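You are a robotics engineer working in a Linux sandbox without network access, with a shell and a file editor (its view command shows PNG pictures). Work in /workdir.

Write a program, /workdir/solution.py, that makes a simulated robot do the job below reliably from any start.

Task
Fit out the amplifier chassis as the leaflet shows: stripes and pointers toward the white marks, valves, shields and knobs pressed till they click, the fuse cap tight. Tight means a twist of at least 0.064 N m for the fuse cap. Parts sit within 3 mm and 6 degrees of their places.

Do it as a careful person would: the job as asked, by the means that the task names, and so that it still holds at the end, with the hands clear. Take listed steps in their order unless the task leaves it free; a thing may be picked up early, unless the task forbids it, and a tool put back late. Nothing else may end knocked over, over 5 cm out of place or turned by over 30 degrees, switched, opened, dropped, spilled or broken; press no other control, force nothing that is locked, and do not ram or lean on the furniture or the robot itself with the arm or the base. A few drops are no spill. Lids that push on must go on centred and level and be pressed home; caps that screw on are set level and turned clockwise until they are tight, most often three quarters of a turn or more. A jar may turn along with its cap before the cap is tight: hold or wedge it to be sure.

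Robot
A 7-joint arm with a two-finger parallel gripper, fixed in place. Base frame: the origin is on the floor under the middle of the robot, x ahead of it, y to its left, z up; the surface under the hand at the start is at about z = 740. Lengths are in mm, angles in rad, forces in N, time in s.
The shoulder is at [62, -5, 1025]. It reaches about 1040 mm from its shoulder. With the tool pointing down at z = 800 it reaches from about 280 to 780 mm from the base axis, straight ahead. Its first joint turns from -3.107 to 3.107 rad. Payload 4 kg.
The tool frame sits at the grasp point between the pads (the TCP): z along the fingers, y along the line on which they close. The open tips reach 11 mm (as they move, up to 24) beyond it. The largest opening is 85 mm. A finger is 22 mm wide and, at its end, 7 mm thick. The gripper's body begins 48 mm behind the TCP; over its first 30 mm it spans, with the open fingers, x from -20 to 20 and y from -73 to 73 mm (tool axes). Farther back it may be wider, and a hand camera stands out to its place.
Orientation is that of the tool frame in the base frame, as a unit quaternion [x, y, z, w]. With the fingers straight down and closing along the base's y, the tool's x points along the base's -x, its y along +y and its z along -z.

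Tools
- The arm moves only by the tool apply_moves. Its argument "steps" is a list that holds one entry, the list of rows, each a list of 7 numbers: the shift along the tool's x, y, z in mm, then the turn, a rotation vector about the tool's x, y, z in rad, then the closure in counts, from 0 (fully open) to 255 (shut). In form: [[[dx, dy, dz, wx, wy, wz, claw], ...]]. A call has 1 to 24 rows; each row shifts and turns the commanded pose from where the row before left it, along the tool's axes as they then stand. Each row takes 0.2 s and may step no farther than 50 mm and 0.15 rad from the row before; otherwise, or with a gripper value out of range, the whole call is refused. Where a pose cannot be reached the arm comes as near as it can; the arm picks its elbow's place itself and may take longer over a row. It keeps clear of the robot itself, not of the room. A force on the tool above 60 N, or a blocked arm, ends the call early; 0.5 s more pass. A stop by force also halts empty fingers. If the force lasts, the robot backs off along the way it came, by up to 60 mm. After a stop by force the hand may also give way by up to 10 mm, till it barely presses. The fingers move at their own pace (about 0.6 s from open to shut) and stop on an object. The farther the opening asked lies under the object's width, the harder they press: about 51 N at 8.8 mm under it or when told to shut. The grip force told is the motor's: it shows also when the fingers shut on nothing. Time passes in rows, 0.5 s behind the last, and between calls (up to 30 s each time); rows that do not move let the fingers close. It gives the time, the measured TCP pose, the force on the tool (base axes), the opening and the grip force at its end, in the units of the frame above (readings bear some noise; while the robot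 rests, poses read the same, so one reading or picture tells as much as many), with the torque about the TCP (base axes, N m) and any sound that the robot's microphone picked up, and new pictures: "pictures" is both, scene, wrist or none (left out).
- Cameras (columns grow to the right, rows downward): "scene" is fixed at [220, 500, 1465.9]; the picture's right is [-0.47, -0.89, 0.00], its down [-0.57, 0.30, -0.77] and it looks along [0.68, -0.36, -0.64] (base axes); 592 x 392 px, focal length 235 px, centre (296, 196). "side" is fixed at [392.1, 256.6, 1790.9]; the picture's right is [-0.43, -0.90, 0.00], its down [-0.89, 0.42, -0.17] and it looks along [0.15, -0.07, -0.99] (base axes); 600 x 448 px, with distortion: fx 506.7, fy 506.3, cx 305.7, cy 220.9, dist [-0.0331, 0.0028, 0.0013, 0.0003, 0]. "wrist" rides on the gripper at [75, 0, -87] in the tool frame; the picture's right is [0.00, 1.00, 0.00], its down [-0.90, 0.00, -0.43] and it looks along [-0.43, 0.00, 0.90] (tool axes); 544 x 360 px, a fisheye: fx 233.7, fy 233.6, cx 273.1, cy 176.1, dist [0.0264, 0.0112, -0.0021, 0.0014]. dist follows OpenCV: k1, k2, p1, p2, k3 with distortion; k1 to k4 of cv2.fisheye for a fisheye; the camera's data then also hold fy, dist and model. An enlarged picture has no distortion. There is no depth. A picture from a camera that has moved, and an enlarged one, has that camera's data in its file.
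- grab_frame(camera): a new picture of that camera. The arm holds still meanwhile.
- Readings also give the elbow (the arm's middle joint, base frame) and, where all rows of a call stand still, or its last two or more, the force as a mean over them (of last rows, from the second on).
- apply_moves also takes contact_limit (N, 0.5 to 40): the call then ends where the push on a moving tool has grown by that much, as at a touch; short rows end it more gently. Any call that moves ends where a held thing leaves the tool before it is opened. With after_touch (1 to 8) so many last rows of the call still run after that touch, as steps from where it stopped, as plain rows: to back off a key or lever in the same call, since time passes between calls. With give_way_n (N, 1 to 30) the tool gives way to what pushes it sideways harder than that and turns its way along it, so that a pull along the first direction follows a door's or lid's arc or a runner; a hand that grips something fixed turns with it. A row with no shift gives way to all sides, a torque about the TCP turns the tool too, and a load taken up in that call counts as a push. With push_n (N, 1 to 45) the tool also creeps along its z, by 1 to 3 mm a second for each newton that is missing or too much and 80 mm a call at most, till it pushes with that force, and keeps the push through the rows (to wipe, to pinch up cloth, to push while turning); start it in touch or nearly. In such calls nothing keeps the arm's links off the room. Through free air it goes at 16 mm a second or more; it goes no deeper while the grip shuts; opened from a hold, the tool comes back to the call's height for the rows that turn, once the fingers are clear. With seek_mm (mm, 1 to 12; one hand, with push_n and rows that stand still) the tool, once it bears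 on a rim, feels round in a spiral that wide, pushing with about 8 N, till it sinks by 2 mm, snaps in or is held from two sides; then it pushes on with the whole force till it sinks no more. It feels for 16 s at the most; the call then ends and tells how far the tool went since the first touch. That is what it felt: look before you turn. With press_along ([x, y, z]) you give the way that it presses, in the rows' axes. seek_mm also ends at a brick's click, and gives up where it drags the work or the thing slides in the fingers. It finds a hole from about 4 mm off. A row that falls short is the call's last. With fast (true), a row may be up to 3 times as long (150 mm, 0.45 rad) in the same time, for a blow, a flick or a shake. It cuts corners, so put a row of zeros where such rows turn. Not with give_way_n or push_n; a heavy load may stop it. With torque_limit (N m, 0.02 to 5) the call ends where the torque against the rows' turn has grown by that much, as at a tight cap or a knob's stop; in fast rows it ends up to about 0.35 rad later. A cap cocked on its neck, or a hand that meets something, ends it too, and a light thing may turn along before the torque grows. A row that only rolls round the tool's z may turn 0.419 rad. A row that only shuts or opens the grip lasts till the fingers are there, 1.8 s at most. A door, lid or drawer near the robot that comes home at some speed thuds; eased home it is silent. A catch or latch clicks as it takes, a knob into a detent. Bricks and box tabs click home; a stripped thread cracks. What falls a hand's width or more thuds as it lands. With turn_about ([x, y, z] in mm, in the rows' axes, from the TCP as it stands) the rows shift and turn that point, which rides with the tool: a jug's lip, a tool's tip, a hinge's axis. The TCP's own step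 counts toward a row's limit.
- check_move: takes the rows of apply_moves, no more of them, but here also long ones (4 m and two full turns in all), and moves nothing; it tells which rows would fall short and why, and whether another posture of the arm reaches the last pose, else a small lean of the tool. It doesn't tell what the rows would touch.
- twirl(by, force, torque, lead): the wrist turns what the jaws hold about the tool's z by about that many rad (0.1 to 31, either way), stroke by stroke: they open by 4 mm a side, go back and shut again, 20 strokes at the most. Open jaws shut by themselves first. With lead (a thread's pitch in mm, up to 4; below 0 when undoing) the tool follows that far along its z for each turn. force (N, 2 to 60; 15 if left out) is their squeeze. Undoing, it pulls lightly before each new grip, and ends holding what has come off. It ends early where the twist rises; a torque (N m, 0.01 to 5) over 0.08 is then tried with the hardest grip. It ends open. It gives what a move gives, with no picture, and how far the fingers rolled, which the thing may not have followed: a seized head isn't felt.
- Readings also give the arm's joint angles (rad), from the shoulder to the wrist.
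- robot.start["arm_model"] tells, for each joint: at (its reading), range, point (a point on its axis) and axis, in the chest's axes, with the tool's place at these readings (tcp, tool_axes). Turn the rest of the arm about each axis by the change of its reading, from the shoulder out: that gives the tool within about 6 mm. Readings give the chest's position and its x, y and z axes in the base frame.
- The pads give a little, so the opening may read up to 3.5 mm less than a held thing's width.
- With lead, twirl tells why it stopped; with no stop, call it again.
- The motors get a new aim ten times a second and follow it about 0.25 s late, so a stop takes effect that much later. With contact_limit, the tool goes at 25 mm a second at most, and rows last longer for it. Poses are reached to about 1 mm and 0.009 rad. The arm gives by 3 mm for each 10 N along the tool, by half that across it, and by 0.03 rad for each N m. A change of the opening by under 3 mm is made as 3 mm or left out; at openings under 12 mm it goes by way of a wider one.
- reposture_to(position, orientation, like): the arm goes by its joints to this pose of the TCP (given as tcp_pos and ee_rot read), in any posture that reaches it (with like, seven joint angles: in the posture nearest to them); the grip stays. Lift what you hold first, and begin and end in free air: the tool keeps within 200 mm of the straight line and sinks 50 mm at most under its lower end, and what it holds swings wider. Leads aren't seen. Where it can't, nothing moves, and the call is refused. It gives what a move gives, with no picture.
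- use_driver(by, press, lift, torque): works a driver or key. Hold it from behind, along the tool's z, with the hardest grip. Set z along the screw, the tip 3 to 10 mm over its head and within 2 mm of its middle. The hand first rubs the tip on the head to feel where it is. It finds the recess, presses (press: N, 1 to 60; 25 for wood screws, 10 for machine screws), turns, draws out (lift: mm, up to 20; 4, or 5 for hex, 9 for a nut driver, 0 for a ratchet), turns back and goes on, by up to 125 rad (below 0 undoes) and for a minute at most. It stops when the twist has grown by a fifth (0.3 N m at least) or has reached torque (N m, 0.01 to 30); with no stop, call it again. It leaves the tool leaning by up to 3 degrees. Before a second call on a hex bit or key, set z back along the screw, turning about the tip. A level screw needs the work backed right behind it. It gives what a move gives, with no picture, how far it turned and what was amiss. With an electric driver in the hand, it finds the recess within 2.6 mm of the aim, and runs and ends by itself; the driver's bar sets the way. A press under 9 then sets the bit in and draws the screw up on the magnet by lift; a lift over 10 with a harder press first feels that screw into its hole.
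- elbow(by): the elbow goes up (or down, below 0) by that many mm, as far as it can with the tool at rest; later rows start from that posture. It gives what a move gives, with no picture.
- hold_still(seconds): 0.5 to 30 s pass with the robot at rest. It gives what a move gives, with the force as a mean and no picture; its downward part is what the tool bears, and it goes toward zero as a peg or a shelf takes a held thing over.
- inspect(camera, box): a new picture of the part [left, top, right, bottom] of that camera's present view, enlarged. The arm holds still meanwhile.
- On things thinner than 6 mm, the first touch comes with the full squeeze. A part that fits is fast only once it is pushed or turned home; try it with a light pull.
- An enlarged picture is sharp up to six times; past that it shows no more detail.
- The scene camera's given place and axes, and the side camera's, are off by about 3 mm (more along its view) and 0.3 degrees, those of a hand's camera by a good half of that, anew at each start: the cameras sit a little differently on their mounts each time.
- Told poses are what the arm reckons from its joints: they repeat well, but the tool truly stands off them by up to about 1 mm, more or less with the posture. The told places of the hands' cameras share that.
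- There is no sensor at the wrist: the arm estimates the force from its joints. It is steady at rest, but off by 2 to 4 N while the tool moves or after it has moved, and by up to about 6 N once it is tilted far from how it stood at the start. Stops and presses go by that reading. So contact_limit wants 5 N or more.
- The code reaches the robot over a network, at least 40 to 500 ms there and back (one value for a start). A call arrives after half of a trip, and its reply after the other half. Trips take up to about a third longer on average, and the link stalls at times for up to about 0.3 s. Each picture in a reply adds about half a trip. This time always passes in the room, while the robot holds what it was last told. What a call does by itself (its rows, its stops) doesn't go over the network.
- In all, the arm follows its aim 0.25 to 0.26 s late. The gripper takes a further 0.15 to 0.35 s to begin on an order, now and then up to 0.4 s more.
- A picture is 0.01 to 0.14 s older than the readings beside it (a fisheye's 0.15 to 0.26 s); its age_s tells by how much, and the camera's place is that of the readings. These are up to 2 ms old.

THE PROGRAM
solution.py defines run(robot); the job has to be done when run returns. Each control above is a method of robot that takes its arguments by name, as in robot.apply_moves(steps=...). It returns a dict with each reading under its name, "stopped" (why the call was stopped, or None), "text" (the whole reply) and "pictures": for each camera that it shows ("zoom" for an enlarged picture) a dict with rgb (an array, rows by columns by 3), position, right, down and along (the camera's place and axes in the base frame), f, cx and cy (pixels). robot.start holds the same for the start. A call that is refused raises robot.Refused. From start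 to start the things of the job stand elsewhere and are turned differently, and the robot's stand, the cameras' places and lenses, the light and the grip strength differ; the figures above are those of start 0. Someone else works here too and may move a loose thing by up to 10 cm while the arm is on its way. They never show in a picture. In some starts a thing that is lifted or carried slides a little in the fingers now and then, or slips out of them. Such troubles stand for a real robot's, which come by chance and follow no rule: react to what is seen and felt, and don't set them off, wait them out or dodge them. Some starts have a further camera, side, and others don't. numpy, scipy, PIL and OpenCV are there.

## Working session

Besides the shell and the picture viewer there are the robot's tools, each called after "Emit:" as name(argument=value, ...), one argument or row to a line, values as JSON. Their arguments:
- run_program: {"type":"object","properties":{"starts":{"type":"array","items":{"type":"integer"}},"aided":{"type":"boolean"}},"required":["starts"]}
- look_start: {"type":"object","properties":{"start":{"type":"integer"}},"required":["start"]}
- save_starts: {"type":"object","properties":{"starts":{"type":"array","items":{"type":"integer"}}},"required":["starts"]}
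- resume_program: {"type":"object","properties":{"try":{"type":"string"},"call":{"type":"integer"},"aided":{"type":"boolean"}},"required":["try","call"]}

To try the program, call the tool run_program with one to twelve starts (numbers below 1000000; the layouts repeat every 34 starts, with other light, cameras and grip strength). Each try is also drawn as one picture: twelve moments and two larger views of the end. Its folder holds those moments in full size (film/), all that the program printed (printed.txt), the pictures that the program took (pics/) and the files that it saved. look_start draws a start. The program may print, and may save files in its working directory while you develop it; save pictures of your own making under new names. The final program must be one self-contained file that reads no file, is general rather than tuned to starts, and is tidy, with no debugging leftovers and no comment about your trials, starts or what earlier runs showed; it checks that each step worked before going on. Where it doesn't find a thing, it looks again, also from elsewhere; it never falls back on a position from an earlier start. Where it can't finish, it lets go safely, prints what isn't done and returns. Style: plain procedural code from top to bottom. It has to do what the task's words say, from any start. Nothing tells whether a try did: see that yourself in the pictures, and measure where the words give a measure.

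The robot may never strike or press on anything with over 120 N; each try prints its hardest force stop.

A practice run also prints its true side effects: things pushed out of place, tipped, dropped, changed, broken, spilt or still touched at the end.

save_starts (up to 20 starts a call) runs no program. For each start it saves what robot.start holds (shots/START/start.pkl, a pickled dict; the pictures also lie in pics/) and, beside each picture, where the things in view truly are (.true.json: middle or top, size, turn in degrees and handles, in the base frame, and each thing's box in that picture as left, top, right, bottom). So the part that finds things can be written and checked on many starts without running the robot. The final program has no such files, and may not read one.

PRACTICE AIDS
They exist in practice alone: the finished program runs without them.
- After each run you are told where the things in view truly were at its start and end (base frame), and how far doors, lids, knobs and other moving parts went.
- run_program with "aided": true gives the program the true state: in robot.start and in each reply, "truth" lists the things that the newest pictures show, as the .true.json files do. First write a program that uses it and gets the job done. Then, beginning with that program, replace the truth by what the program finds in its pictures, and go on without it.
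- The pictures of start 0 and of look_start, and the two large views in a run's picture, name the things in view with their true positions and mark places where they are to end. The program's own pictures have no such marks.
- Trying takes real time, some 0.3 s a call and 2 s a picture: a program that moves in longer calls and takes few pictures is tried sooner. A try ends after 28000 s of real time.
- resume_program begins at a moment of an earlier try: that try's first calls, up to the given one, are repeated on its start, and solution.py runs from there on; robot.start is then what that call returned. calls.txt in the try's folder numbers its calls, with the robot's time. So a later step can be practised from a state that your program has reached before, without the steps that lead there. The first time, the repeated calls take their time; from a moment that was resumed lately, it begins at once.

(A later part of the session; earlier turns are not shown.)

Emit:
run_program(
  starts=[307,308,309,310,311,312,313,314],
)

```text
start 307: the program ran to its end; ended at 1711 s after 807 calls; force stops 0; side effects: none; picture: runs/040_start307/film.png
truly, at the start (base frame, mm): amplifier chassis middle [551.0, 190.0, 789.0], turned 139.0 degrees; cartridge fuse middle [530.0, -52.0, 764.0], turned -90.0 degrees; power valve middle [653.0, 348.0, 755.0], turned 178.0 degrees; power valve middle [678.0, 508.0, 793.0], turned -90.0 degrees; rectifier valve middle [678.0, 442.0, 800.0], turned -90.0 degrees; preamp valve middle [610.0, 508.0, 783.0], turned -90.0 degrees; valve shield middle [750.0, 6.0, 753.0], turned 51.0 degrees; preamp valve middle [542.0, 508.0, 783.0], turned -90.0 degrees; valve shield middle [676.0, -142.0, 761.0], turned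 -91.0 degrees; preamp valve middle [532.0, 373.0, 751.0], turned -93.0 degrees; valve shield middle [667.0, -72.0, 761.0], turned 66.0 degrees; pointer knob middle [523.0, -118.0, 758.0], turned 103.0 degrees; pointer knob middle [602.0, -165.0, 753.0], turned -78.0 degrees; fuse cap middle [463.0, -49.0, 749.0], turned 90.0 degrees; shield board middle [610.0, -85.0, 749.0], turned -90.0 degrees
truly, at the end (base frame, mm): amplifier chassis middle [551.0, 190.0, 789.0], turned 139.0 degrees; cartridge fuse middle [466.0, 310.0, 802.0], turned 139.0 degrees; power valve middle [525.0, 157.0, 831.0], turned 139.0 degrees; power valve middle [571.0, 117.0, 831.0], turned 139.0 degrees; rectifier valve middle [477.0, 198.0, 839.0], turned 139.0 degrees; preamp valve middle [592.0, 201.0, 818.0], turned 167.0 degrees; valve shield middle [634.0, 164.0, 819.0], turned -165.0 degrees; preamp valve middle [634.0, 164.0, 818.0], turned 151.0 degrees; valve shield middle [677.0, 127.0, 819.0], turned -147.0 degrees; preamp valve middle [677.0, 128.0, 818.0], turned -132.0 degrees; valve shield middle [592.0, 201.0, 819.0], turned 109.0 degrees; pointer knob middle [549.0, 243.0, 798.0], turned 140.0 degrees; pointer knob middle [508.0, 278.0, 798.0], turned 139.0 degrees; fuse cap middle [466.0, 310.0, 813.0], turned -65.0 degrees; valve rack middle [610.0, 475.0, 750.0], turned -90.0 degrees; amplifier leaflet middle [850.0, 230.0, 873.0], turned -90.0 degrees
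Trying again: the shield did not stay where it was put.
Trying again: the cap slipped out of the fingers.
Trying again: no free way for the arm.
Trying again: no free way for the arm.
Trying again: no free way for the arm.

start 308: the program ran to its end; ended at 1770 s after 846 calls; force stops 0; side effects: none; picture: runs/040_start308/film.png
truly, at the start (base frame, mm): amplifier chassis middle [499.0, -435.0, 789.0], turned -135.0 degrees; cartridge fuse middle [267.0, -553.0, 764.0], turned -135.0 degrees; power valve middle [673.0, -260.0, 793.0], turned -135.0 degrees; power valve middle [768.0, -262.0, 793.0], turned -135.0 degrees; rectifier valve middle [721.0, -308.0, 800.0], turned -135.0 degrees; preamp valve middle [720.0, -214.0, 783.0], turned -135.0 degrees; valve shield middle [354.0, -591.0, 761.0], turned 45.0 degrees; preamp valve middle [672.0, -165.0, 783.0], turned -135.0 degrees; valve shield middle [295.0, -579.0, 761.0], turned 39.0 degrees; preamp valve middle [602.0, -283.0, 750.0], turned -135.0 degrees; valve shield middle [66.0, -554.0, 754.0], turned -1.0 degrees; pointer knob middle [296.0, -493.0, 748.0], turned 39.0 degrees; pointer knob middle [185.0, -609.0, 758.0], turned -58.0 degrees; fuse cap middle [354.0, -762.0, 749.0], turned -137.0 degrees; shield board middle [301.0, -633.0, 749.0], turned -135.0 degrees
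truly, at the end (base frame, mm): amplifier chassis middle [498.0, -435.0, 789.0], turned -135.0 degrees; cartridge fuse middle [372.0, -511.0, 802.0], turned -136.0 degrees; power valve middle [572.0, -419.0, 831.0], turned -135.0 degrees; power valve middle [529.0, -463.0, 831.0], turned -135.0 degrees; rectifier valve middle [484.0, -507.0, 838.0], turned -135.0 degrees; preamp valve middle [530.0, -353.0, 818.0], turned 89.0 degrees; valve shield middle [530.0, -354.0, 819.0], turned 45.0 degrees; preamp valve middle [570.0, -313.0, 818.0], turned -122.0 degrees; valve shield middle [570.0, -314.0, 819.0], turned 60.0 degrees; preamp valve middle [492.0, -393.0, 818.0], turned -167.0 degrees; valve shield middle [491.0, -393.0, 819.0], turned 46.0 degrees; pointer knob middle [446.0, -433.0, 798.0], turned -134.0 degrees; pointer knob middle [408.0, -471.0, 798.0], turned -134.0 degrees; fuse cap middle [373.0, -511.0, 813.0], turned -124.0 degrees; shield board middle [300.0, -633.0, 749.0], turned -135.0 degrees; amplifier leaflet middle [762.0, -520.0, 873.0], turned -139.0 degrees
Trying again: the preamp is no longer where it was.
Trying again: the fingers did not close on the knob as planned.
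Trying again: the fingers did not close on the knob as planned.

start 309: the program ran to its end; ended at 1743 s after 746 calls; force stops 0; side effects: none; picture: runs/040_start309/film.png
truly, at the start (base frame, mm): amplifier chassis middle [640.0, 55.0, 789.0], turned 90.0 degrees; power valve middle [640.0, -192.0, 793.0], turned 90.0 degrees; power valve middle [572.0, -258.0, 793.0], turned 90.0 degrees; rectifier valve middle [572.0, -192.0, 800.0], turned 90.0 degrees; preamp valve middle [592.0, -134.0, 750.0], turned 69.0 degrees; valve shield middle [674.0, 344.0, 761.0], turned 163.0 degrees; preamp valve middle [708.0, -258.0, 783.0], turned 90.0 degrees; valve shield middle [770.0, 474.0, 754.0], turned -125.0 degrees; preamp valve middle [708.0, -192.0, 783.0], turned 90.0 degrees; valve shield middle [630.0, 396.0, 761.0], turned 82.0 degrees; pointer knob middle [578.0, 398.0, 758.0], turned 168.0 degrees; pointer knob middle [529.0, 375.0, 758.0], turned -125.0 degrees; fuse cap middle [772.0, 341.0, 749.0], turned 93.0 degrees; amplifier leaflet middle [380.0, 94.0, 873.0], turned 90.0 degrees; valve rack middle [640.0, -225.0, 750.0], turned 90.0 degrees
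truly, at the end (base frame, mm): amplifier chassis middle [640.0, 55.0, 789.0], turned 90.0 degrees; power valve middle [599.0, 53.0, 831.0], turned 90.0 degrees; power valve middle [599.0, -8.0, 831.0], turned 90.0 degrees; rectifier valve middle [599.0, 116.0, 838.0], turned 90.0 degrees; preamp valve middle [675.0, 32.0, 818.0], turned -175.0 degrees; valve shield middle [675.0, 31.0, 819.0], turned -87.0 degrees; preamp valve middle [675.0, -81.0, 818.0], turned 154.0 degrees; valve shield middle [675.0, -25.0, 819.0], turned -106.0 degrees; preamp valve middle [675.0, -25.0, 818.0], turned -155.0 degrees; valve shield middle [675.0, -81.0, 819.0], turned -163.0 degrees; pointer knob middle [678.0, 91.0, 798.0], turned 90.0 degrees; pointer knob middle [678.0, 145.0, 798.0], turned 90.0 degrees; fuse cap middle [675.0, 198.0, 813.0], turned -116.0 degrees; amplifier leaflet middle [380.0, 94.0, 873.0], turned 90.0 degrees; shield board middle [640.0, 335.0, 749.0], turned 90.0 degrees; valve rack middle [640.0, -225.0, 750.0], turned 90.0 degrees

start 310: the program ran to its end; ended at 1318 s after 693 calls; force stops 0; side effects: none; picture: runs/040_start310/film.png
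truly, at the start (base frame, mm): amplifier chassis middle [552.0, 205.0, 789.0], turned 5.0 degrees; power valve middle [543.0, 390.0, 755.0], turned 65.0 degrees; power valve middle [678.0, 558.0, 793.0], turned -90.0 degrees; rectifier valve middle [677.0, 406.0, 758.0], turned 151.0 degrees; preamp valve middle [618.0, 422.0, 750.0], turned -153.0 degrees; valve shield middle [655.0, 80.0, 754.0], turned 129.0 degrees; preamp valve middle [542.0, 558.0, 783.0], turned -90.0 degrees; valve shield middle [702.0, -102.0, 761.0], turned -4.0 degrees; preamp valve middle [542.0, 492.0, 783.0], turned -90.0 degrees; valve shield middle [560.0, -12.0, 761.0], turned 18.0 degrees; pointer knob middle [623.0, -99.0, 758.0], turned 47.0 degrees; pointer knob middle [497.0, -123.0, 748.0], turned -111.0 degrees; fuse cap middle [634.0, -35.0, 757.0], turned -139.0 degrees
truly, at the end (base frame, mm): amplifier chassis middle [552.0, 205.0, 789.0], turned 5.0 degrees; power valve middle [547.0, 247.0, 831.0], turned 5.0 degrees; power valve middle [486.0, 242.0, 831.0], turned 5.0 degrees; rectifier valve middle [610.0, 252.0, 839.0], turned 5.0 degrees; preamp valve middle [420.0, 158.0, 818.0], turned -96.0 degrees; valve shield middle [531.0, 168.0, 819.0], turned -68.0 degrees; preamp valve middle [531.0, 168.0, 818.0], turned -1.0 degrees; valve shield middle [476.0, 164.0, 819.0], turned 93.0 degrees; preamp valve middle [475.0, 164.0, 818.0], turned -106.0 degrees; valve shield middle [420.0, 159.0, 819.0], turned -82.0 degrees; pointer knob middle [645.0, 175.0, 798.0], turned 5.0 degrees; pointer knob middle [591.0, 170.0, 798.0], turned 4.0 degrees; fuse cap middle [698.0, 183.0, 813.0], turned -74.0 degrees; shield board middle [601.0, -44.0, 749.0], turned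 -102.0 degrees; amplifier leaflet middle [862.0, 281.0, 873.0], turned -91.0 degrees; valve rack middle [610.0, 525.0, 750.0], turned -90.0 degrees
Trying again: the hand met something on its way to the shield.

start 311: the program ran to its end; ended at 1700 s after 733 calls; force stops 0; side effects: none; picture: runs/040_start311/film.png
truly, at the start (base frame, mm): amplifier chassis middle [702.0, 37.0, 789.0], turned 168.0 degrees; power valve middle [654.0, -135.0, 755.0], turned -66.0 degrees; power valve middle [572.0, -258.0, 793.0], turned 90.0 degrees; rectifier valve middle [572.0, -192.0, 800.0], turned 90.0 degrees; preamp valve middle [579.0, -122.0, 750.0], turned 45.0 degrees; valve shield middle [677.0, 313.0, 761.0], turned 53.0 degrees; preamp valve middle [708.0, -258.0, 783.0], turned 90.0 degrees; valve shield middle [449.0, 322.0, 754.0], turned 10.0 degrees; preamp valve middle [708.0, -192.0, 783.0], turned 90.0 degrees; valve shield middle [613.0, 368.0, 780.0], turned 90.0 degrees; pointer knob middle [676.0, 391.0, 758.0], turned 47.0 degrees; pointer knob middle [507.0, 282.0, 748.0], turned -115.0 degrees; fuse cap middle [720.0, 425.0, 749.0], turned 96.0 degrees; amplifier leaflet middle [391.0, 6.0, 873.0], turned 93.0 degrees; valve rack middle [640.0, -225.0, 750.0], turned 90.0 degrees; t-shirt middle [652.0, -455.0, 751.0], its own corners (two of the hem, then the upper outer ends) [[495.0, -501.0, 749.0], [495.0, -409.0, 750.0], [597.0, -355.0, 750.0], [597.0, -556.0, 750.0]], the middle of its top edge [469.0, -455.0, 742.0], 29% lying open
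truly, at the end (base frame, mm): amplifier chassis middle [701.0, 37.0, 789.0], turned 168.0 degrees; power valve middle [695.0, -5.0, 831.0], turned 168.0 degrees; power valve middle [754.0, -17.0, 831.0], turned 168.0 degrees; rectifier valve middle [633.0, 9.0, 839.0], turned 168.0 degrees; preamp valve middle [842.0, 43.0, 818.0], turned -164.0 degrees; valve shield middle [842.0, 43.0, 819.0], turned 169.0 degrees; preamp valve middle [787.0, 55.0, 818.0], turned -116.0 degrees; valve shield middle [732.0, 66.0, 819.0], turned -176.0 degrees; preamp valve middle [732.0, 66.0, 818.0], turned -110.0 degrees; valve shield middle [787.0, 55.0, 819.0], turned -102.0 degrees; pointer knob middle [621.0, 93.0, 798.0], turned 168.0 degrees; pointer knob middle [674.0, 82.0, 798.0], turned 168.0 degrees; fuse cap middle [569.0, 101.0, 813.0], turned -20.0 degrees; amplifier leaflet middle [391.0, 6.0, 873.0], turned 93.0 degrees; shield board middle [642.0, 335.0, 749.0], turned 90.0 degrees; valve rack middle [640.0, -225.0, 750.0], turned 90.0 degrees
Trying again: the fingers did not close on the knob as planned.

start 312: the program ran to its end; ended at 1335 s after 645 calls; force stops 0; side effects: none; picture: runs/040_start312/film.png
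truly, at the start (base frame, mm): amplifier chassis middle [557.0, 187.0, 789.0], turned 128.0 degrees; power valve middle [610.0, 442.0, 793.0], turned -90.0 degrees; power valve middle [678.0, 508.0, 793.0], turned -90.0 degrees; rectifier valve middle [678.0, 442.0, 800.0], turned -90.0 degrees; preamp valve middle [610.0, 508.0, 783.0], turned -90.0 degrees; valve shield middle [726.0, -240.0, 754.0], turned 100.0 degrees; preamp valve middle [542.0, 508.0, 783.0], turned -90.0 degrees; valve shield middle [484.0, -70.0, 759.0], turned -180.0 degrees; preamp valve middle [542.0, 442.0, 783.0], turned -90.0 degrees; valve shield middle [707.0, -103.0, 761.0], turned -99.0 degrees; pointer knob middle [640.0, -183.0, 748.0], turned -71.0 degrees; pointer knob middle [600.0, -94.0, 758.0], turned 81.0 degrees; fuse cap middle [589.0, -35.0, 757.0], turned 29.0 degrees; shield board middle [610.0, -85.0, 749.0], turned -90.0 degrees
truly, at the end (base frame, mm): amplifier chassis middle [557.0, 187.0, 789.0], turned 128.0 degrees; power valve middle [526.0, 160.0, 831.0], turned 128.0 degrees; power valve middle [564.0, 112.0, 831.0], turned 128.0 degrees; rectifier valve middle [487.0, 209.0, 838.0], turned 128.0 degrees; preamp valve middle [600.0, 190.0, 818.0], turned 37.0 degrees; valve shield middle [634.0, 146.0, 819.0], turned -126.0 degrees; preamp valve middle [635.0, 146.0, 818.0], turned -55.0 degrees; valve shield middle [600.0, 190.0, 819.0], turned 115.0 degrees; preamp valve middle [669.0, 102.0, 818.0], turned 35.0 degrees; valve shield middle [669.0, 102.0, 819.0], turned 125.0 degrees; pointer knob middle [565.0, 239.0, 798.0], turned 128.0 degrees; pointer knob middle [532.0, 281.0, 798.0], turned 128.0 degrees; fuse cap middle [496.0, 321.0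, 813.0], turned -125.0 degrees; valve rack middle [610.0, 474.0, 750.0], turned -90.0 degrees; amplifier leaflet middle [861.0, 223.0, 873.0], turned -94.0 degrees; shield board middle [610.0, -85.0, 749.0], turned -90.0 degrees

start 313: the program ran to its end; ended at 1599 s after 871 calls; force stops 0; side effects: none; picture: runs/040_start313/film.png
truly, at the start (base frame, mm): amplifier chassis middle [573.0, 67.0, 789.0], turned -88.0 degrees; cartridge fuse middle [530.0, -152.0, 764.0], turned -90.0 degrees; power valve middle [618.0, 281.0, 755.0], turned 114.0 degrees; power valve middle [678.0, 408.0, 793.0], turned -90.0 degrees; rectifier valve middle [678.0, 342.0, 800.0], turned -90.0 degrees; preamp valve middle [565.0, 294.0, 750.0], turned -173.0 degrees; valve shield middle [660.0, -164.0, 761.0], turned -61.0 degrees; preamp valve middle [542.0, 408.0, 783.0], turned -90.0 degrees; valve shield middle [833.0, -301.0, 754.0], turned -19.0 degrees; preamp valve middle [542.0, 342.0, 783.0], turned -90.0 degrees; valve shield middle [537.0, -264.0, 759.0], turned -90.0 degrees; pointer knob middle [584.0, -140.0, 758.0], turned -129.0 degrees; pointer knob middle [567.0, -201.0, 758.0], turned 68.0 degrees; fuse cap middle [522.0, -194.0, 757.0], turned -28.0 degrees; valve rack middle [610.0, 375.0, 750.0], turned -90.0 degrees; amplifier leaflet middle [831.0, 131.0, 873.0], turned -91.0 degrees
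truly, at the end (base frame, mm): amplifier chassis middle [573.0, 67.0, 789.0], turned -88.0 degrees; power valve middle [615.0, 70.0, 831.0], turned -88.0 degrees; power valve middle [614.0, 131.0, 832.0], turned -88.0 degrees; rectifier valve middle [617.0, 7.0, 839.0], turned -88.0 degrees; preamp valve middle [537.0, 89.0, 818.0], turned -4.0 degrees; valve shield middle [537.0, 90.0, 819.0], turned -9.0 degrees; preamp valve middle [534.0, 202.0, 818.0], turned -105.0 degrees; valve shield middle [536.0, 146.0, 819.0], turned 92.0 degrees; preamp valve middle [536.0, 145.0, 818.0], turned 171.0 degrees; valve shield middle [534.0, 202.0, 819.0], turned 104.0 degrees; pointer knob middle [536.0, 30.0, 798.0], turned -89.0 degrees; pointer knob middle [537.0, -24.0, 798.0], turned -89.0 degrees; fuse cap middle [542.0, -77.0, 813.0], turned -36.0 degrees; shield board middle [610.0, -185.0, 749.0], turned -90.0 degrees; amplifier leaflet middle [831.0, 131.0, 873.0], turned -91.0 degrees; valve rack middle [610.0, 375.0, 750.0], turned -90.0 degrees
Trying again: the preamp did not stay where it was put.

start 314: the program ran to its end; ended at 1155 s after 598 calls; force stops 0; side effects: none; picture: runs/040_start314/film.png
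truly, at the start (base frame, mm): amplifier chassis middle [573.0, 105.0, 789.0], turned -91.0 degrees; cartridge fuse middle [531.0, -148.0, 764.0], turned -94.0 degrees; power valve middle [610.0, 342.0, 793.0], turned -90.0 degrees; power valve middle [678.0, 408.0, 793.0], turned -90.0 degrees; rectifier valve middle [678.0, 342.0, 800.0], turned -90.0 degrees; preamp valve middle [610.0, 408.0, 783.0], turned -90.0 degrees; valve shield middle [682.0, -114.0, 759.0], turned 86.0 degrees; preamp valve middle [542.0, 408.0, 783.0], turned -90.0 degrees; valve shield middle [619.0, -109.0, 759.0], turned 86.0 degrees; preamp valve middle [542.0, 342.0, 783.0], turned -90.0 degrees; valve shield middle [703.0, -361.0, 754.0], turned 133.0 degrees; pointer knob middle [695.0, -169.0, 758.0], turned 39.0 degrees; pointer knob middle [706.0, -226.0, 758.0], turned 44.0 degrees; fuse cap middle [563.0, -122.0, 757.0], turned 180.0 degrees; valve rack middle [610.0, 375.0, 750.0], turned -90.0 degrees
truly, at the end (base frame, mm): amplifier chassis middle [573.0, 105.0, 789.0], turned -91.0 degrees; cartridge fuse middle [534.0, -37.0, 802.0], turned -90.0 degrees; power valve middle [615.0, 106.0, 831.0], turned -92.0 degrees; power valve middle [617.0, 167.0, 831.0], turned -91.0 degrees; rectifier valve middle [613.0, 43.0, 839.0], turned -91.0 degrees; preamp valve middle [539.0, 130.0, 818.0], turned 164.0 degrees; valve shield middle [540.0, 186.0, 819.0], turned 161.0 degrees; preamp valve middle [541.0, 242.0, 818.0], turned 164.0 degrees; valve shield middle [539.0, 130.0, 819.0], turned -106.0 degrees; preamp valve middle [540.0, 186.0, 818.0], turned -94.0 degrees; valve shield middle [541.0, 242.0, 819.0], turned 29.0 degrees; pointer knob middle [534.0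, 70.0, 798.0], turned -91.0 degrees; pointer knob middle [532.0, 16.0, 798.0], turned -92.0 degrees; fuse cap middle [534.0, -37.0, 813.0], turned 139.0 degrees; amplifier leaflet middle [847.0, 71.0, 873.0], turned -91.0 degrees; shield board middle [609.0, -187.0, 749.0], turned -94.0 degrees
```

```bash
cd /workdir; export OMP_NUM_THREADS=1 OPENBLAS_NUM_THREADS=1; cat ends.py; python3 ends.py 040 307 308 309 310 311 312 313 314; for s in 307 308 309 310 311 312 313 314; do echo == $s; cat runs/040_start$s/printed.txt; done; ls runs/040_start307
```

```text
import sys,glob,os
from PIL import Image, ImageDraw
run=sys.argv[1]; starts=sys.argv[2:]
W=Image.new('RGB',(1280,400*((len(starts)+1)//2)))
for k,s in enumerate(starts):
    im=Image.open('runs/%s_start%s/film.png'%(run,s)).convert('RGB').crop((0,600,640,1000))
    ImageDraw.Draw(im).text((22,4),s,fill=(255,255,255)); W.paste(im,(640*(k%2),400*(k//2)))
W.save('tmp/ends.png')
rows=[]
for s in starts:
    d='runs/%s_start%s'%(run,s)
    calls=[l.split() for l in open(d+'/calls.txt')]
    ins=[int(c[0]) for c in calls if c[3]=='inspect']
    fs=sorted(glob.glob(d+'/pics/*_zoom.png'),key=lambda f:int(os.path.basename(f).split('_')[0]))
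    tw=[int(c[0]) for c in calls if c[3]=='twirl']
    import numpy as np, json
    def red(f):
        a=np.asarray(Image.open(f).convert('RGB').resize((64,64))).astype(float)[16:48,16:48]
        return ((a[...,0]>2.2*a[...,1]+10)&(a[...,0]>2.2*a[...,2]+10)).mean()
    if tw: last=max(i for i,c in enumerate(ins) if c<tw[0])
    else:
        gaps=[(b-a,i) for i,(a,b) in enumerate(zip(ins,ins[1:]))]; last=max(gaps)[1]
    rows.append((s,fs[last-13:last+1]))
W=Image.new('RGB',(14*125,125*len(rows)))
for r,(s,fs) in enumerate(rows):
    for c,f in enumerate(fs):
        im=Image.open(f).convert('RGB').resize((125,125),Image.LANCZOS).point(lambda v:min(255,int(255*(v/255)**0.7)))
        ImageDraw.Draw(im).text((2,2),s+' '+os.path.basename(f)[:-9],fill=(255,255,0)); W.paste(im,(125*c,125*r))
W.save('tmp/fuses.png')
== 307
Trying again: the shield did not stay where it was put.
Trying again: the cap slipped out of the fingers.
Trying again: no free way for the arm.
Trying again: no free way for the arm.
Trying again: no free way for the arm.
== 308
Trying again: the preamp is no longer where it was.
Trying again: the fingers did not close on the knob as planned.
Trying again: the fingers did not close on the knob as planned.
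== 309
== 310
Trying again: the hand met something on its way to the shield.
== 311
Trying again: the fingers did not close on the knob as planned.
== 312
== 313
Trying again: the preamp did not stay where it was put.
== 314
calls.txt
film
film.png
pics
printed.txt
solution.py
```

View /workdir/tmp/ends.png

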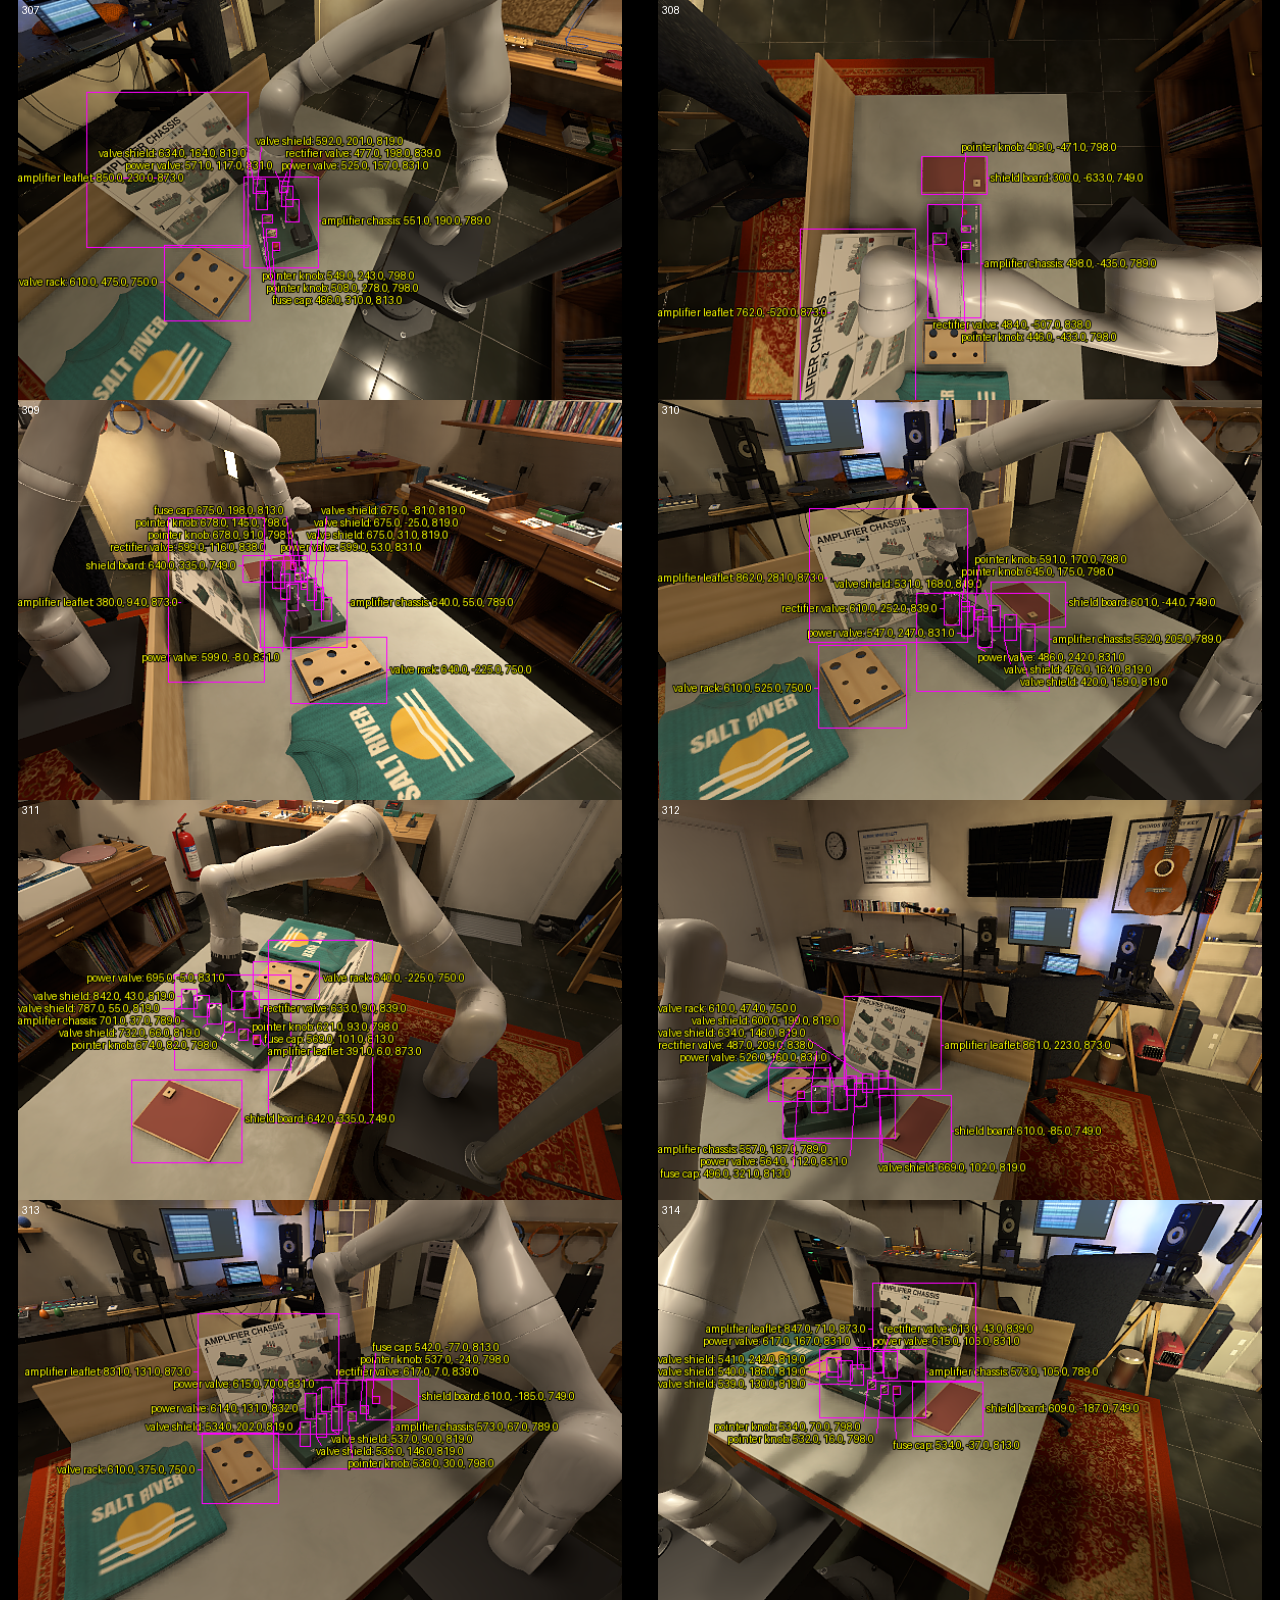

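View /workdir/tmp/fuses.png

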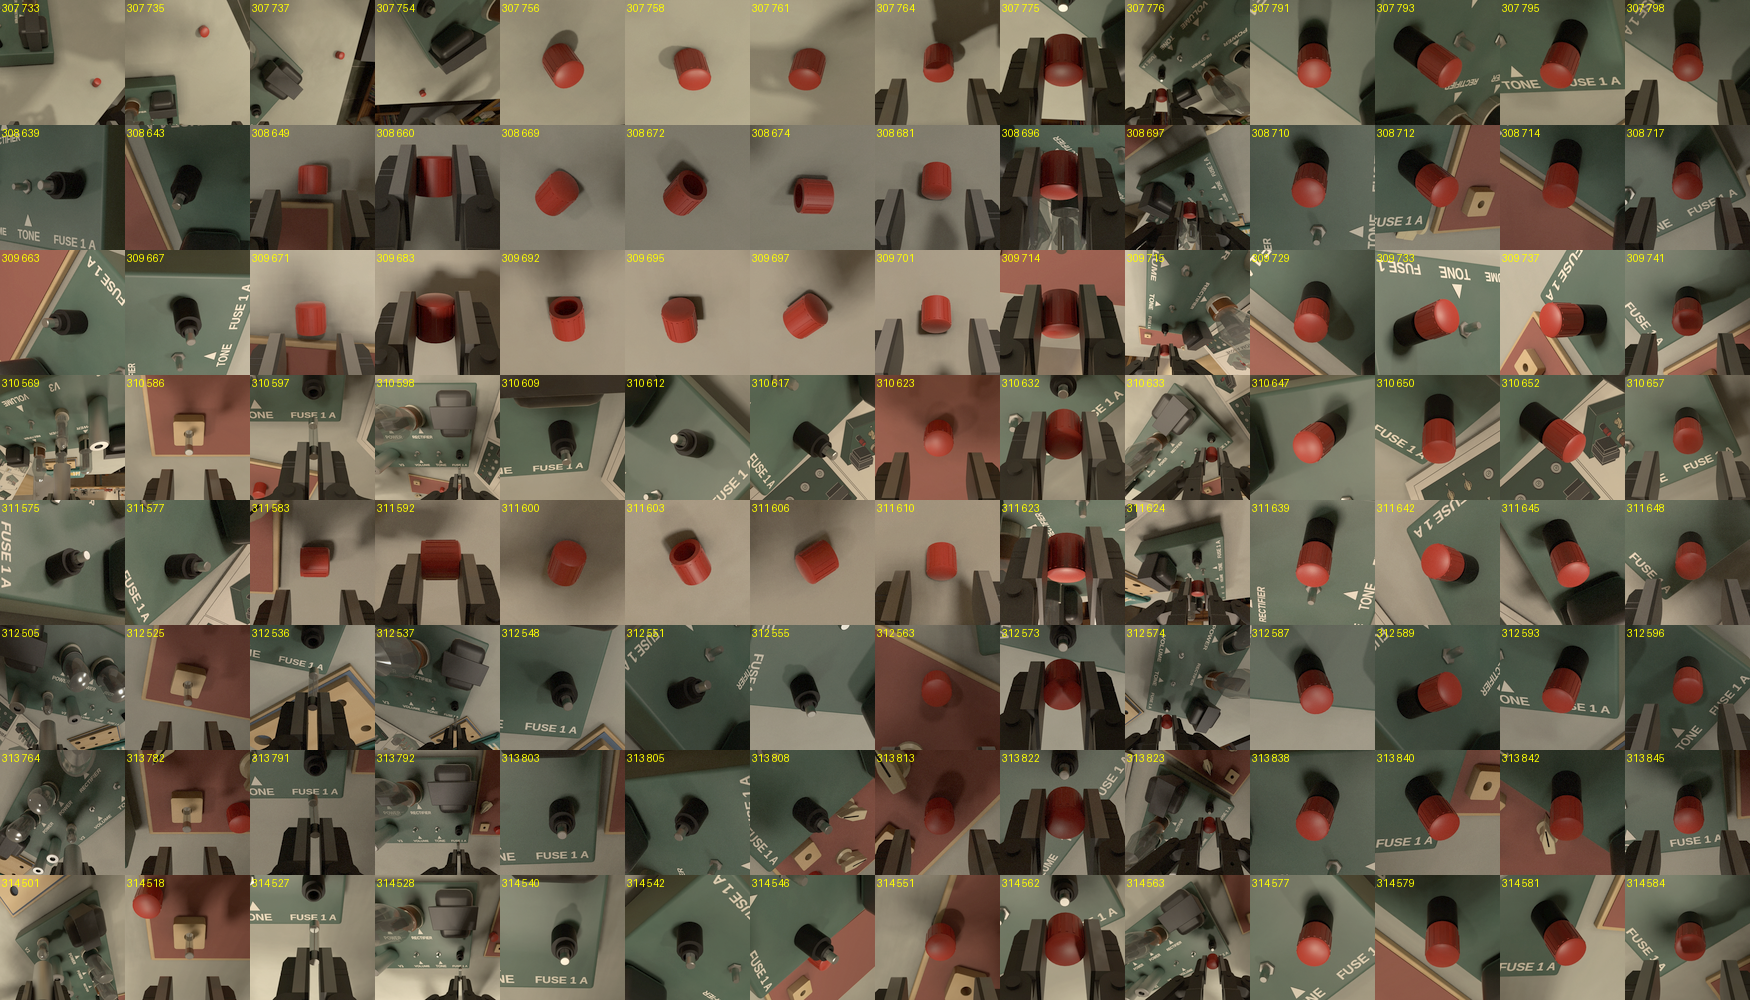

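```bash
cd /workdir; grep -n "twirl" solution.py; grep -n "^def " solution.py | sed -n 1,200p | tr '\n' ' ' | cut -c1-6000; echo; for s in 305 306; do echo == $s; grep -n "twirl\|torque" runs/039_start$s/calls.txt | cut -c1-260; done; for s in 307 308 309 310 311 312 313 314; do echo == $s; grep -n "twirl\|torque" runs/040_start$s/calls.txt | cut -c1-260; done; tail -5 runs/040_start314/calls.txt | cut -c1-300
```

```text
1993:        reply = take_in(state['robot'].twirl(by=14, force=20, torque=0.1, lead=1.5))
1998:        take_in(state['robot'].twirl(by=-rolled - 1, force=20, lead=-1.5))
26:def unit(v): 31:def turn(vector): 35:def spin(angle, axis=Z): 39:def pose(position=(0, 0, 0), axes=np.eye(3)): 46:def inverse(T): 51:def carry(T, points): 59:def shifted(T, shift): 63:def axes_from(y, z): 69:def angle_between(a, b): 73:def heading(angle): 78:def wrap(angle): 82:def grid(*ranges): 88:def block(x0, x1, y0, y1, z0, z1): 93:def drum(radius, z0, z1, x=0, y=0): 137:def solids_of(thing): 142:def scene_solids(*left_out): 151:def distance(points, solid): 163:def first_hit(origins, rays, solids, shrink=0.0): 179:def clearance(frames, centres, radii, solids, enough=30.0, worst=-3.0): 197:def skin(kind): 212:def line(a, b, gap=1.0): 220:def loop(corners, z, gap=1.0): 224:def oblong(x, y, z, gap=4.0, at=(0, 0)): 228:def ring(radius, z, x=0, y=0): 234:def lathe(*profile): 251:def on_sheet(samples): 258:def pins(radius, z): 262:def triangle(x, apex, base): 266:def patch(tint, xs, ys, z): 271:def band(tint, radii, levels, facing=None, x=0, y=0): 362:def middle_of(kind): 366:def aspects(kind): 385:def spread(weight, count): 399:def arm_shape(joints): 411:def arm_joints(tools, swivel, flip): 432:def give_of(joints, force): 440:def tip_reach(width): 445:def hand_spheres(width): 468:def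 finger_solids(width): 475:def load_spheres(width): 484:def arm_clearance(joints, solids): 494:def best_joints(tools, solids, rise=0.0, near=None): 517:def take_in(reply): 525:def counts(width): 530:def send(rows, **options): 535:def move(target, step=30.0, swing=0.12, **options): 549:def set_fingers(width): 554:def joints_now(): 558:def joints_like(tools, joints): 563:def check_hold(): 572:def canopy(): 580:def raised_joints(joints, rise): 597:def plan_way(goal): 615:def swing_to(joints, target): 633:def travel(target, joints): 641:def travel_to_any(tools, merit): 653:def clear_above(tool, joints, least): 664:def go_near(tool, back, rise): 675:def withdraw(back, rise): 683:def press(floor, entered, light, full): 701:def settle(target): 716:def camera_pose(picture): 721:def snap(point, size): 737:def make_view(picture, width): 743:def outlooks(spots, solids, earlier, polar): 752:def look(point, far, size, wish, rolled=None): 767:def look_round(spots, far, size, count, polar, solids, extra=0.0): 780:def sample(image, pixels): 788:def tints_of(view): 798:def lines_of(view, blur): 817:def cover(views, solids): 827:def in_view(view, local): 836:def aspect_in(view, kind, poses): 843:def edge_response(view, kind, poses, blur, steps, skip=1, edges=None): 858:def likeness(view, pixels, tint): 864:def colour_response(view, kind, poses): 871:def agreement(kind, poses, views, blur, skip=1): 894:def refine(kind, poses, views, blurs, freedom, skip=1): 916:def freedom_of(shift, swing, axes=np.eye(3)): 922:def merit_of(kind, poses, views, blur, skip=1): 927:def distinct(kind, poses, merit, count, apart): 940:def sift(kind, seeds, views, blur, finest, count, freedom): 952:def bearings(kind, step): 963:def chassis_sightings(place, views): 975:def finger_sighting(views): 987:def calibrate(chassis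, sightings, marks_on_fingers, seen_fingers, trusted): 1004:def table_grey(views): 1023:def tint_map(views, points, tint): 1032:def edge_map(views, points): 1043:def plot(centre, reach, pitch, z): 1049:def find_fixture(kind, views, centre, reach): 1062:def map_table(views): 1079:def inside_table(points): 1087:def ground_under(points): 1094:def plausible(part, poses): 1108:def homes(kind): 1115:def holders(kind): 1120:def is_taken(kind, place): 1125:def located(): 1129:def centre_of(part): 1133:def search(part, views, centre, reach, count): 1163:def anchor_of(kind): 1168:def resting_seeds(kind, views, centre, reach, axes, level): 1183:def propped_seeds(part, views, centre, reach): 1197:def leaning(kind, poses): 1206:def lose(part, near): 1211:def close_fit(part, views): 1229:def close_views(part, count): 1235:def examine(part, doubt=1.0): 1258:def lay_flat(part): 1265:def end_for_end(kind, place): 1269:def mouth_sign(view, kind, place): 1278:def read_ends(part, views): 1297:def stripe_signs(view, place): 1310:def turn_to_stripe(signs): 1316:def read_stripe(part, views): 1343:def still_there(thing, views, least): 1355:def drawn_onto(fixture, views): 1359:def relocate(fixture): 1379:def refit(fixture, views): 1391:def sweep(centre, reach, kinds): 1420:def hunt(part): 1433:def survey(): 1465:def find_fixtures(views, centre): 1480:def calibrate_on_chassis(): 1529:def hold_options(kind, a, b, across, width): 1554:def side_view(kind, grips): 1560:def grasps(kind): 1578:def hand_room(tools, width, solids): 1587:def grasp_merit(kind, place, solids, rise, wanted=True): 1602:def variants(kind, place, merit, free): 1609:def seat_options(kind, seat, solids): 1616:def free_spots(near, count): 1630:def resting_options(kind, spot, solids, lying): 1643:def best_move(start, options, bonus=0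): 1650:def is_open(seat, part): 1657:def plan_move(part, seats, direct): 1697:def tip_poses(points, yaw): 1706:def push_ways(part, fixed): 1722:def plan_push(part): 1752:def stands(part): 1756:def seat_pose(seat): 1762:def widest_opening(tool, width, solids): 1768:def approach(tool): 1781:def reach_for(part, hold, width): 1804:def pick(part, grasp): 1821:def measure_grip(trust): 1850:def foot_height(place): 1854:def let_go(place): 1862:def tool_for(place, rolls_freely): 1873:def put_down(place): 1887:def sight_seat(seat): 1899:def lower_into(tool, kind): 1907:def feel_into(tool, place, width): 1919:def enter(place, kind, attempt): 1942:def install(seat, place): 1970:def press_from_above(seat): 1988:def screw_upright(part, hold): 2002:def screw_aslant(part, hold, stroke): 2019:def tighten(seat): 2035:def sits_in(seat): 2046:def finish(seat): 2063:def push_out(part): 2082:def choose_move(parts, seats): 2100:def carry_out(part, grasp, place, seat): 2109:def advance(seats): 2132:def free_the_hand(): 2162:def begin(robot): 2179:def open_seats(kinds): 2186:def work(): 2201:def run(robot): 

== 305
524:524 1075.2 s twirl
== 306
707:707 1467.0 s twirl
== 307
730:730 1617.0 s twirl
== 308
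665:665 1391.2 s twirl
== 309
686:686 1634.8 s twirl
== 310
604:604 1172.6 s twirl
== 311
595:595 1387.1 s twirl
== 312
548:548 1170.0 s twirl
== 313
787:787 1492.3 s twirl
== 314
538:538 1055.3 s twirl
594 1150.6 s apply_moves
595 1151.9 s apply_moves
596 1153.3 s apply_moves
597 1154.5 s apply_moves
598 1155.4 s apply_moves
```

```bash
cd /workdir; awk '/^def tighten/,/^def fit_/' solution.py | head -120
```

```text
def tighten(seat):
    """Screws the cap down till it is tight, with the hand upright if the arm reaches that far."""
    part, table = seat['part'], grasps('cap')
    merit = grasp_merit('cap', shifted(part['pose'], -4 * Z), scene_solids(part), 30, table['hold'] == 0) + table['worth']
    merit -= 0.1 * np.linalg.norm(table['tool'][..., :2, 3], axis=-1)
    for steps in (0, 6, 5, 4, 3, 2):
        least = np.min([np.roll(merit, k, 0) for k in range(steps + 1)], 0)
        least[(table['tool'][..., 2, 2] < -0.999) == bool(steps)] = -np.inf
        if np.isfinite(least.max()):
            hold = table['tool'][np.unravel_index(np.argmax(least), least.shape)]
            seat['done'] = screw_aslant(part, hold, steps * 15 * DEG) if steps else screw_upright(part, hold)
            set_fingers(30)
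            return withdraw(0, 40)
    raise Trouble('the cap is out of reach')


def sits_in(seat):
    """Whether a close look shows the seat's part in it, turned the right way."""
    part, kind = seat['part'], seat['kind']
    if not examine(part, 0.6):
        return False
    off = inverse(seat_pose(seat)) @ part['pose']
    aside = np.linalg.norm(carry(off, (kind == 'fuse') * LENGTH[kind] * Z)[:2])
    turned_right = kind not in KEYED or (abs(off[1, 0]) < 4 * DEG and off[0, 0] > 0 and (part['marked'] or kind not in STRIPED))
    return aside < 3.5 and off[2, 3] < ENTERED[kind] + 1 and stands(part) and turned_right


def finish(seat):
    """Completes a part that has been left in its seat."""
    part = state['busy with'] = seat['part']
    if not sits_in(seat):
        part['seat'] = seat['part'] = None
        raise Trouble('the %s does not sit right' % part['kind'])
    if part['kind'] == 'fuse':
        seat['done'] = True
    elif part['kind'] == 'cap':
        tighten(seat)
    else:
        press_from_above(seat)
    if not seat['done']:
        part['seat'] = seat['part'] = None
        raise Trouble('the %s did not go home' % part['kind'])


def push_out(part):
    """Pushes a part that the hand cannot grasp into the open."""
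    plan = plan_push(part)
    if plan is None:
        lose(part, centre_of(part))
        raise Trouble('the hand cannot get at the %s' % part['kind'])
    tool, shift = plan
    set_fingers(0)
    go_near(tool, 40, 0)
    if approach(tool):
        move(shifted(tool, shift), step=5, contact_limit=14)
        move(shifted(state['tool'], -3 * unit(shift)))
    centre = centre_of(part) + 0.8 * (state['tool'][:3, 3] - tool[:3, 3]) * (1, 1, 0)
    withdraw(40, 0)
    lose(part, centre)
    part['misses'].clear()
    part['mishaps'] += 0.5


def choose_move(parts, seats):
    """A part and its plan: straight to a seat, else to a better resting pose, else a neighbour out of the way, else none."""
    for direct in (True, False):
        for part in parts:
            plan = plan_move(part, seats, direct)
            if plan is not None and (not direct or plan[0] > -1 - part['moves'] or part['kind'] == 'fuse'):
                return part, plan
    part = min(parts, key=lambda part: part['mishaps'])
    points = carry(part['pose'], skin(part['kind']))
    for other in located():
        near = min(distance(points, solid).min() for solid in solids_of(other)) < 20
        if near and other is not part and other['seat'] is None and not stands(other):
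            plan = plan_move(other, [], False)
            if plan is not None:
                return other, plan
    return part, None


def carry_out(part, grasp, place, seat):
    part['moves'] += 1
    pick(part, grasp)
    if seat is None:
        put_down(place)
    else:
        install(seat, place)


def advance(seats):
    """Does the next thing that brings a part nearer to one of these open seats. Tells whether there was a part for them."""
    for seat in seats:
        if seat['part'] is not None:
            finish(seat)
            return True
    kinds = [seat['kind'] for seat in seats]
    for part in state['parts']:
        while part['pose'] is None and (part['hunts'] < 2 or part['kind'] in kinds) and hunt(part):
            pass
    parts = sorted((part for part in located() if part['seat'] is None and part['kind'] in kinds),
                   key=lambda part: (part['moves'], stands(part)))
    if not parts:
        return False
    part, plan = choose_move(parts, seats)
    state['busy with'] = part
    if plan is None:
        push_out(part)
    else:
        carry_out(part, *plan[1:])
    return True


def free_the_hand():
    """Lays down whatever the hand holds, as gently as it can, and raises the hand."""
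    part = state['held']
    if part is not None:
        for spot in free_spots(state['tool'][:3, 3], 3):
            options = pose(spot, ROLLS[:, None] @ spin(np.arange(-90, 91, 15) * DEG, X) @ state['tool'][:3, :3]).reshape(-1, 4, 4)
            options = shifted(options, -(carry(options @ state['grip'], skin(part['kind']))[..., 2].min(1) - spot[2])[:, None] * Z)
```

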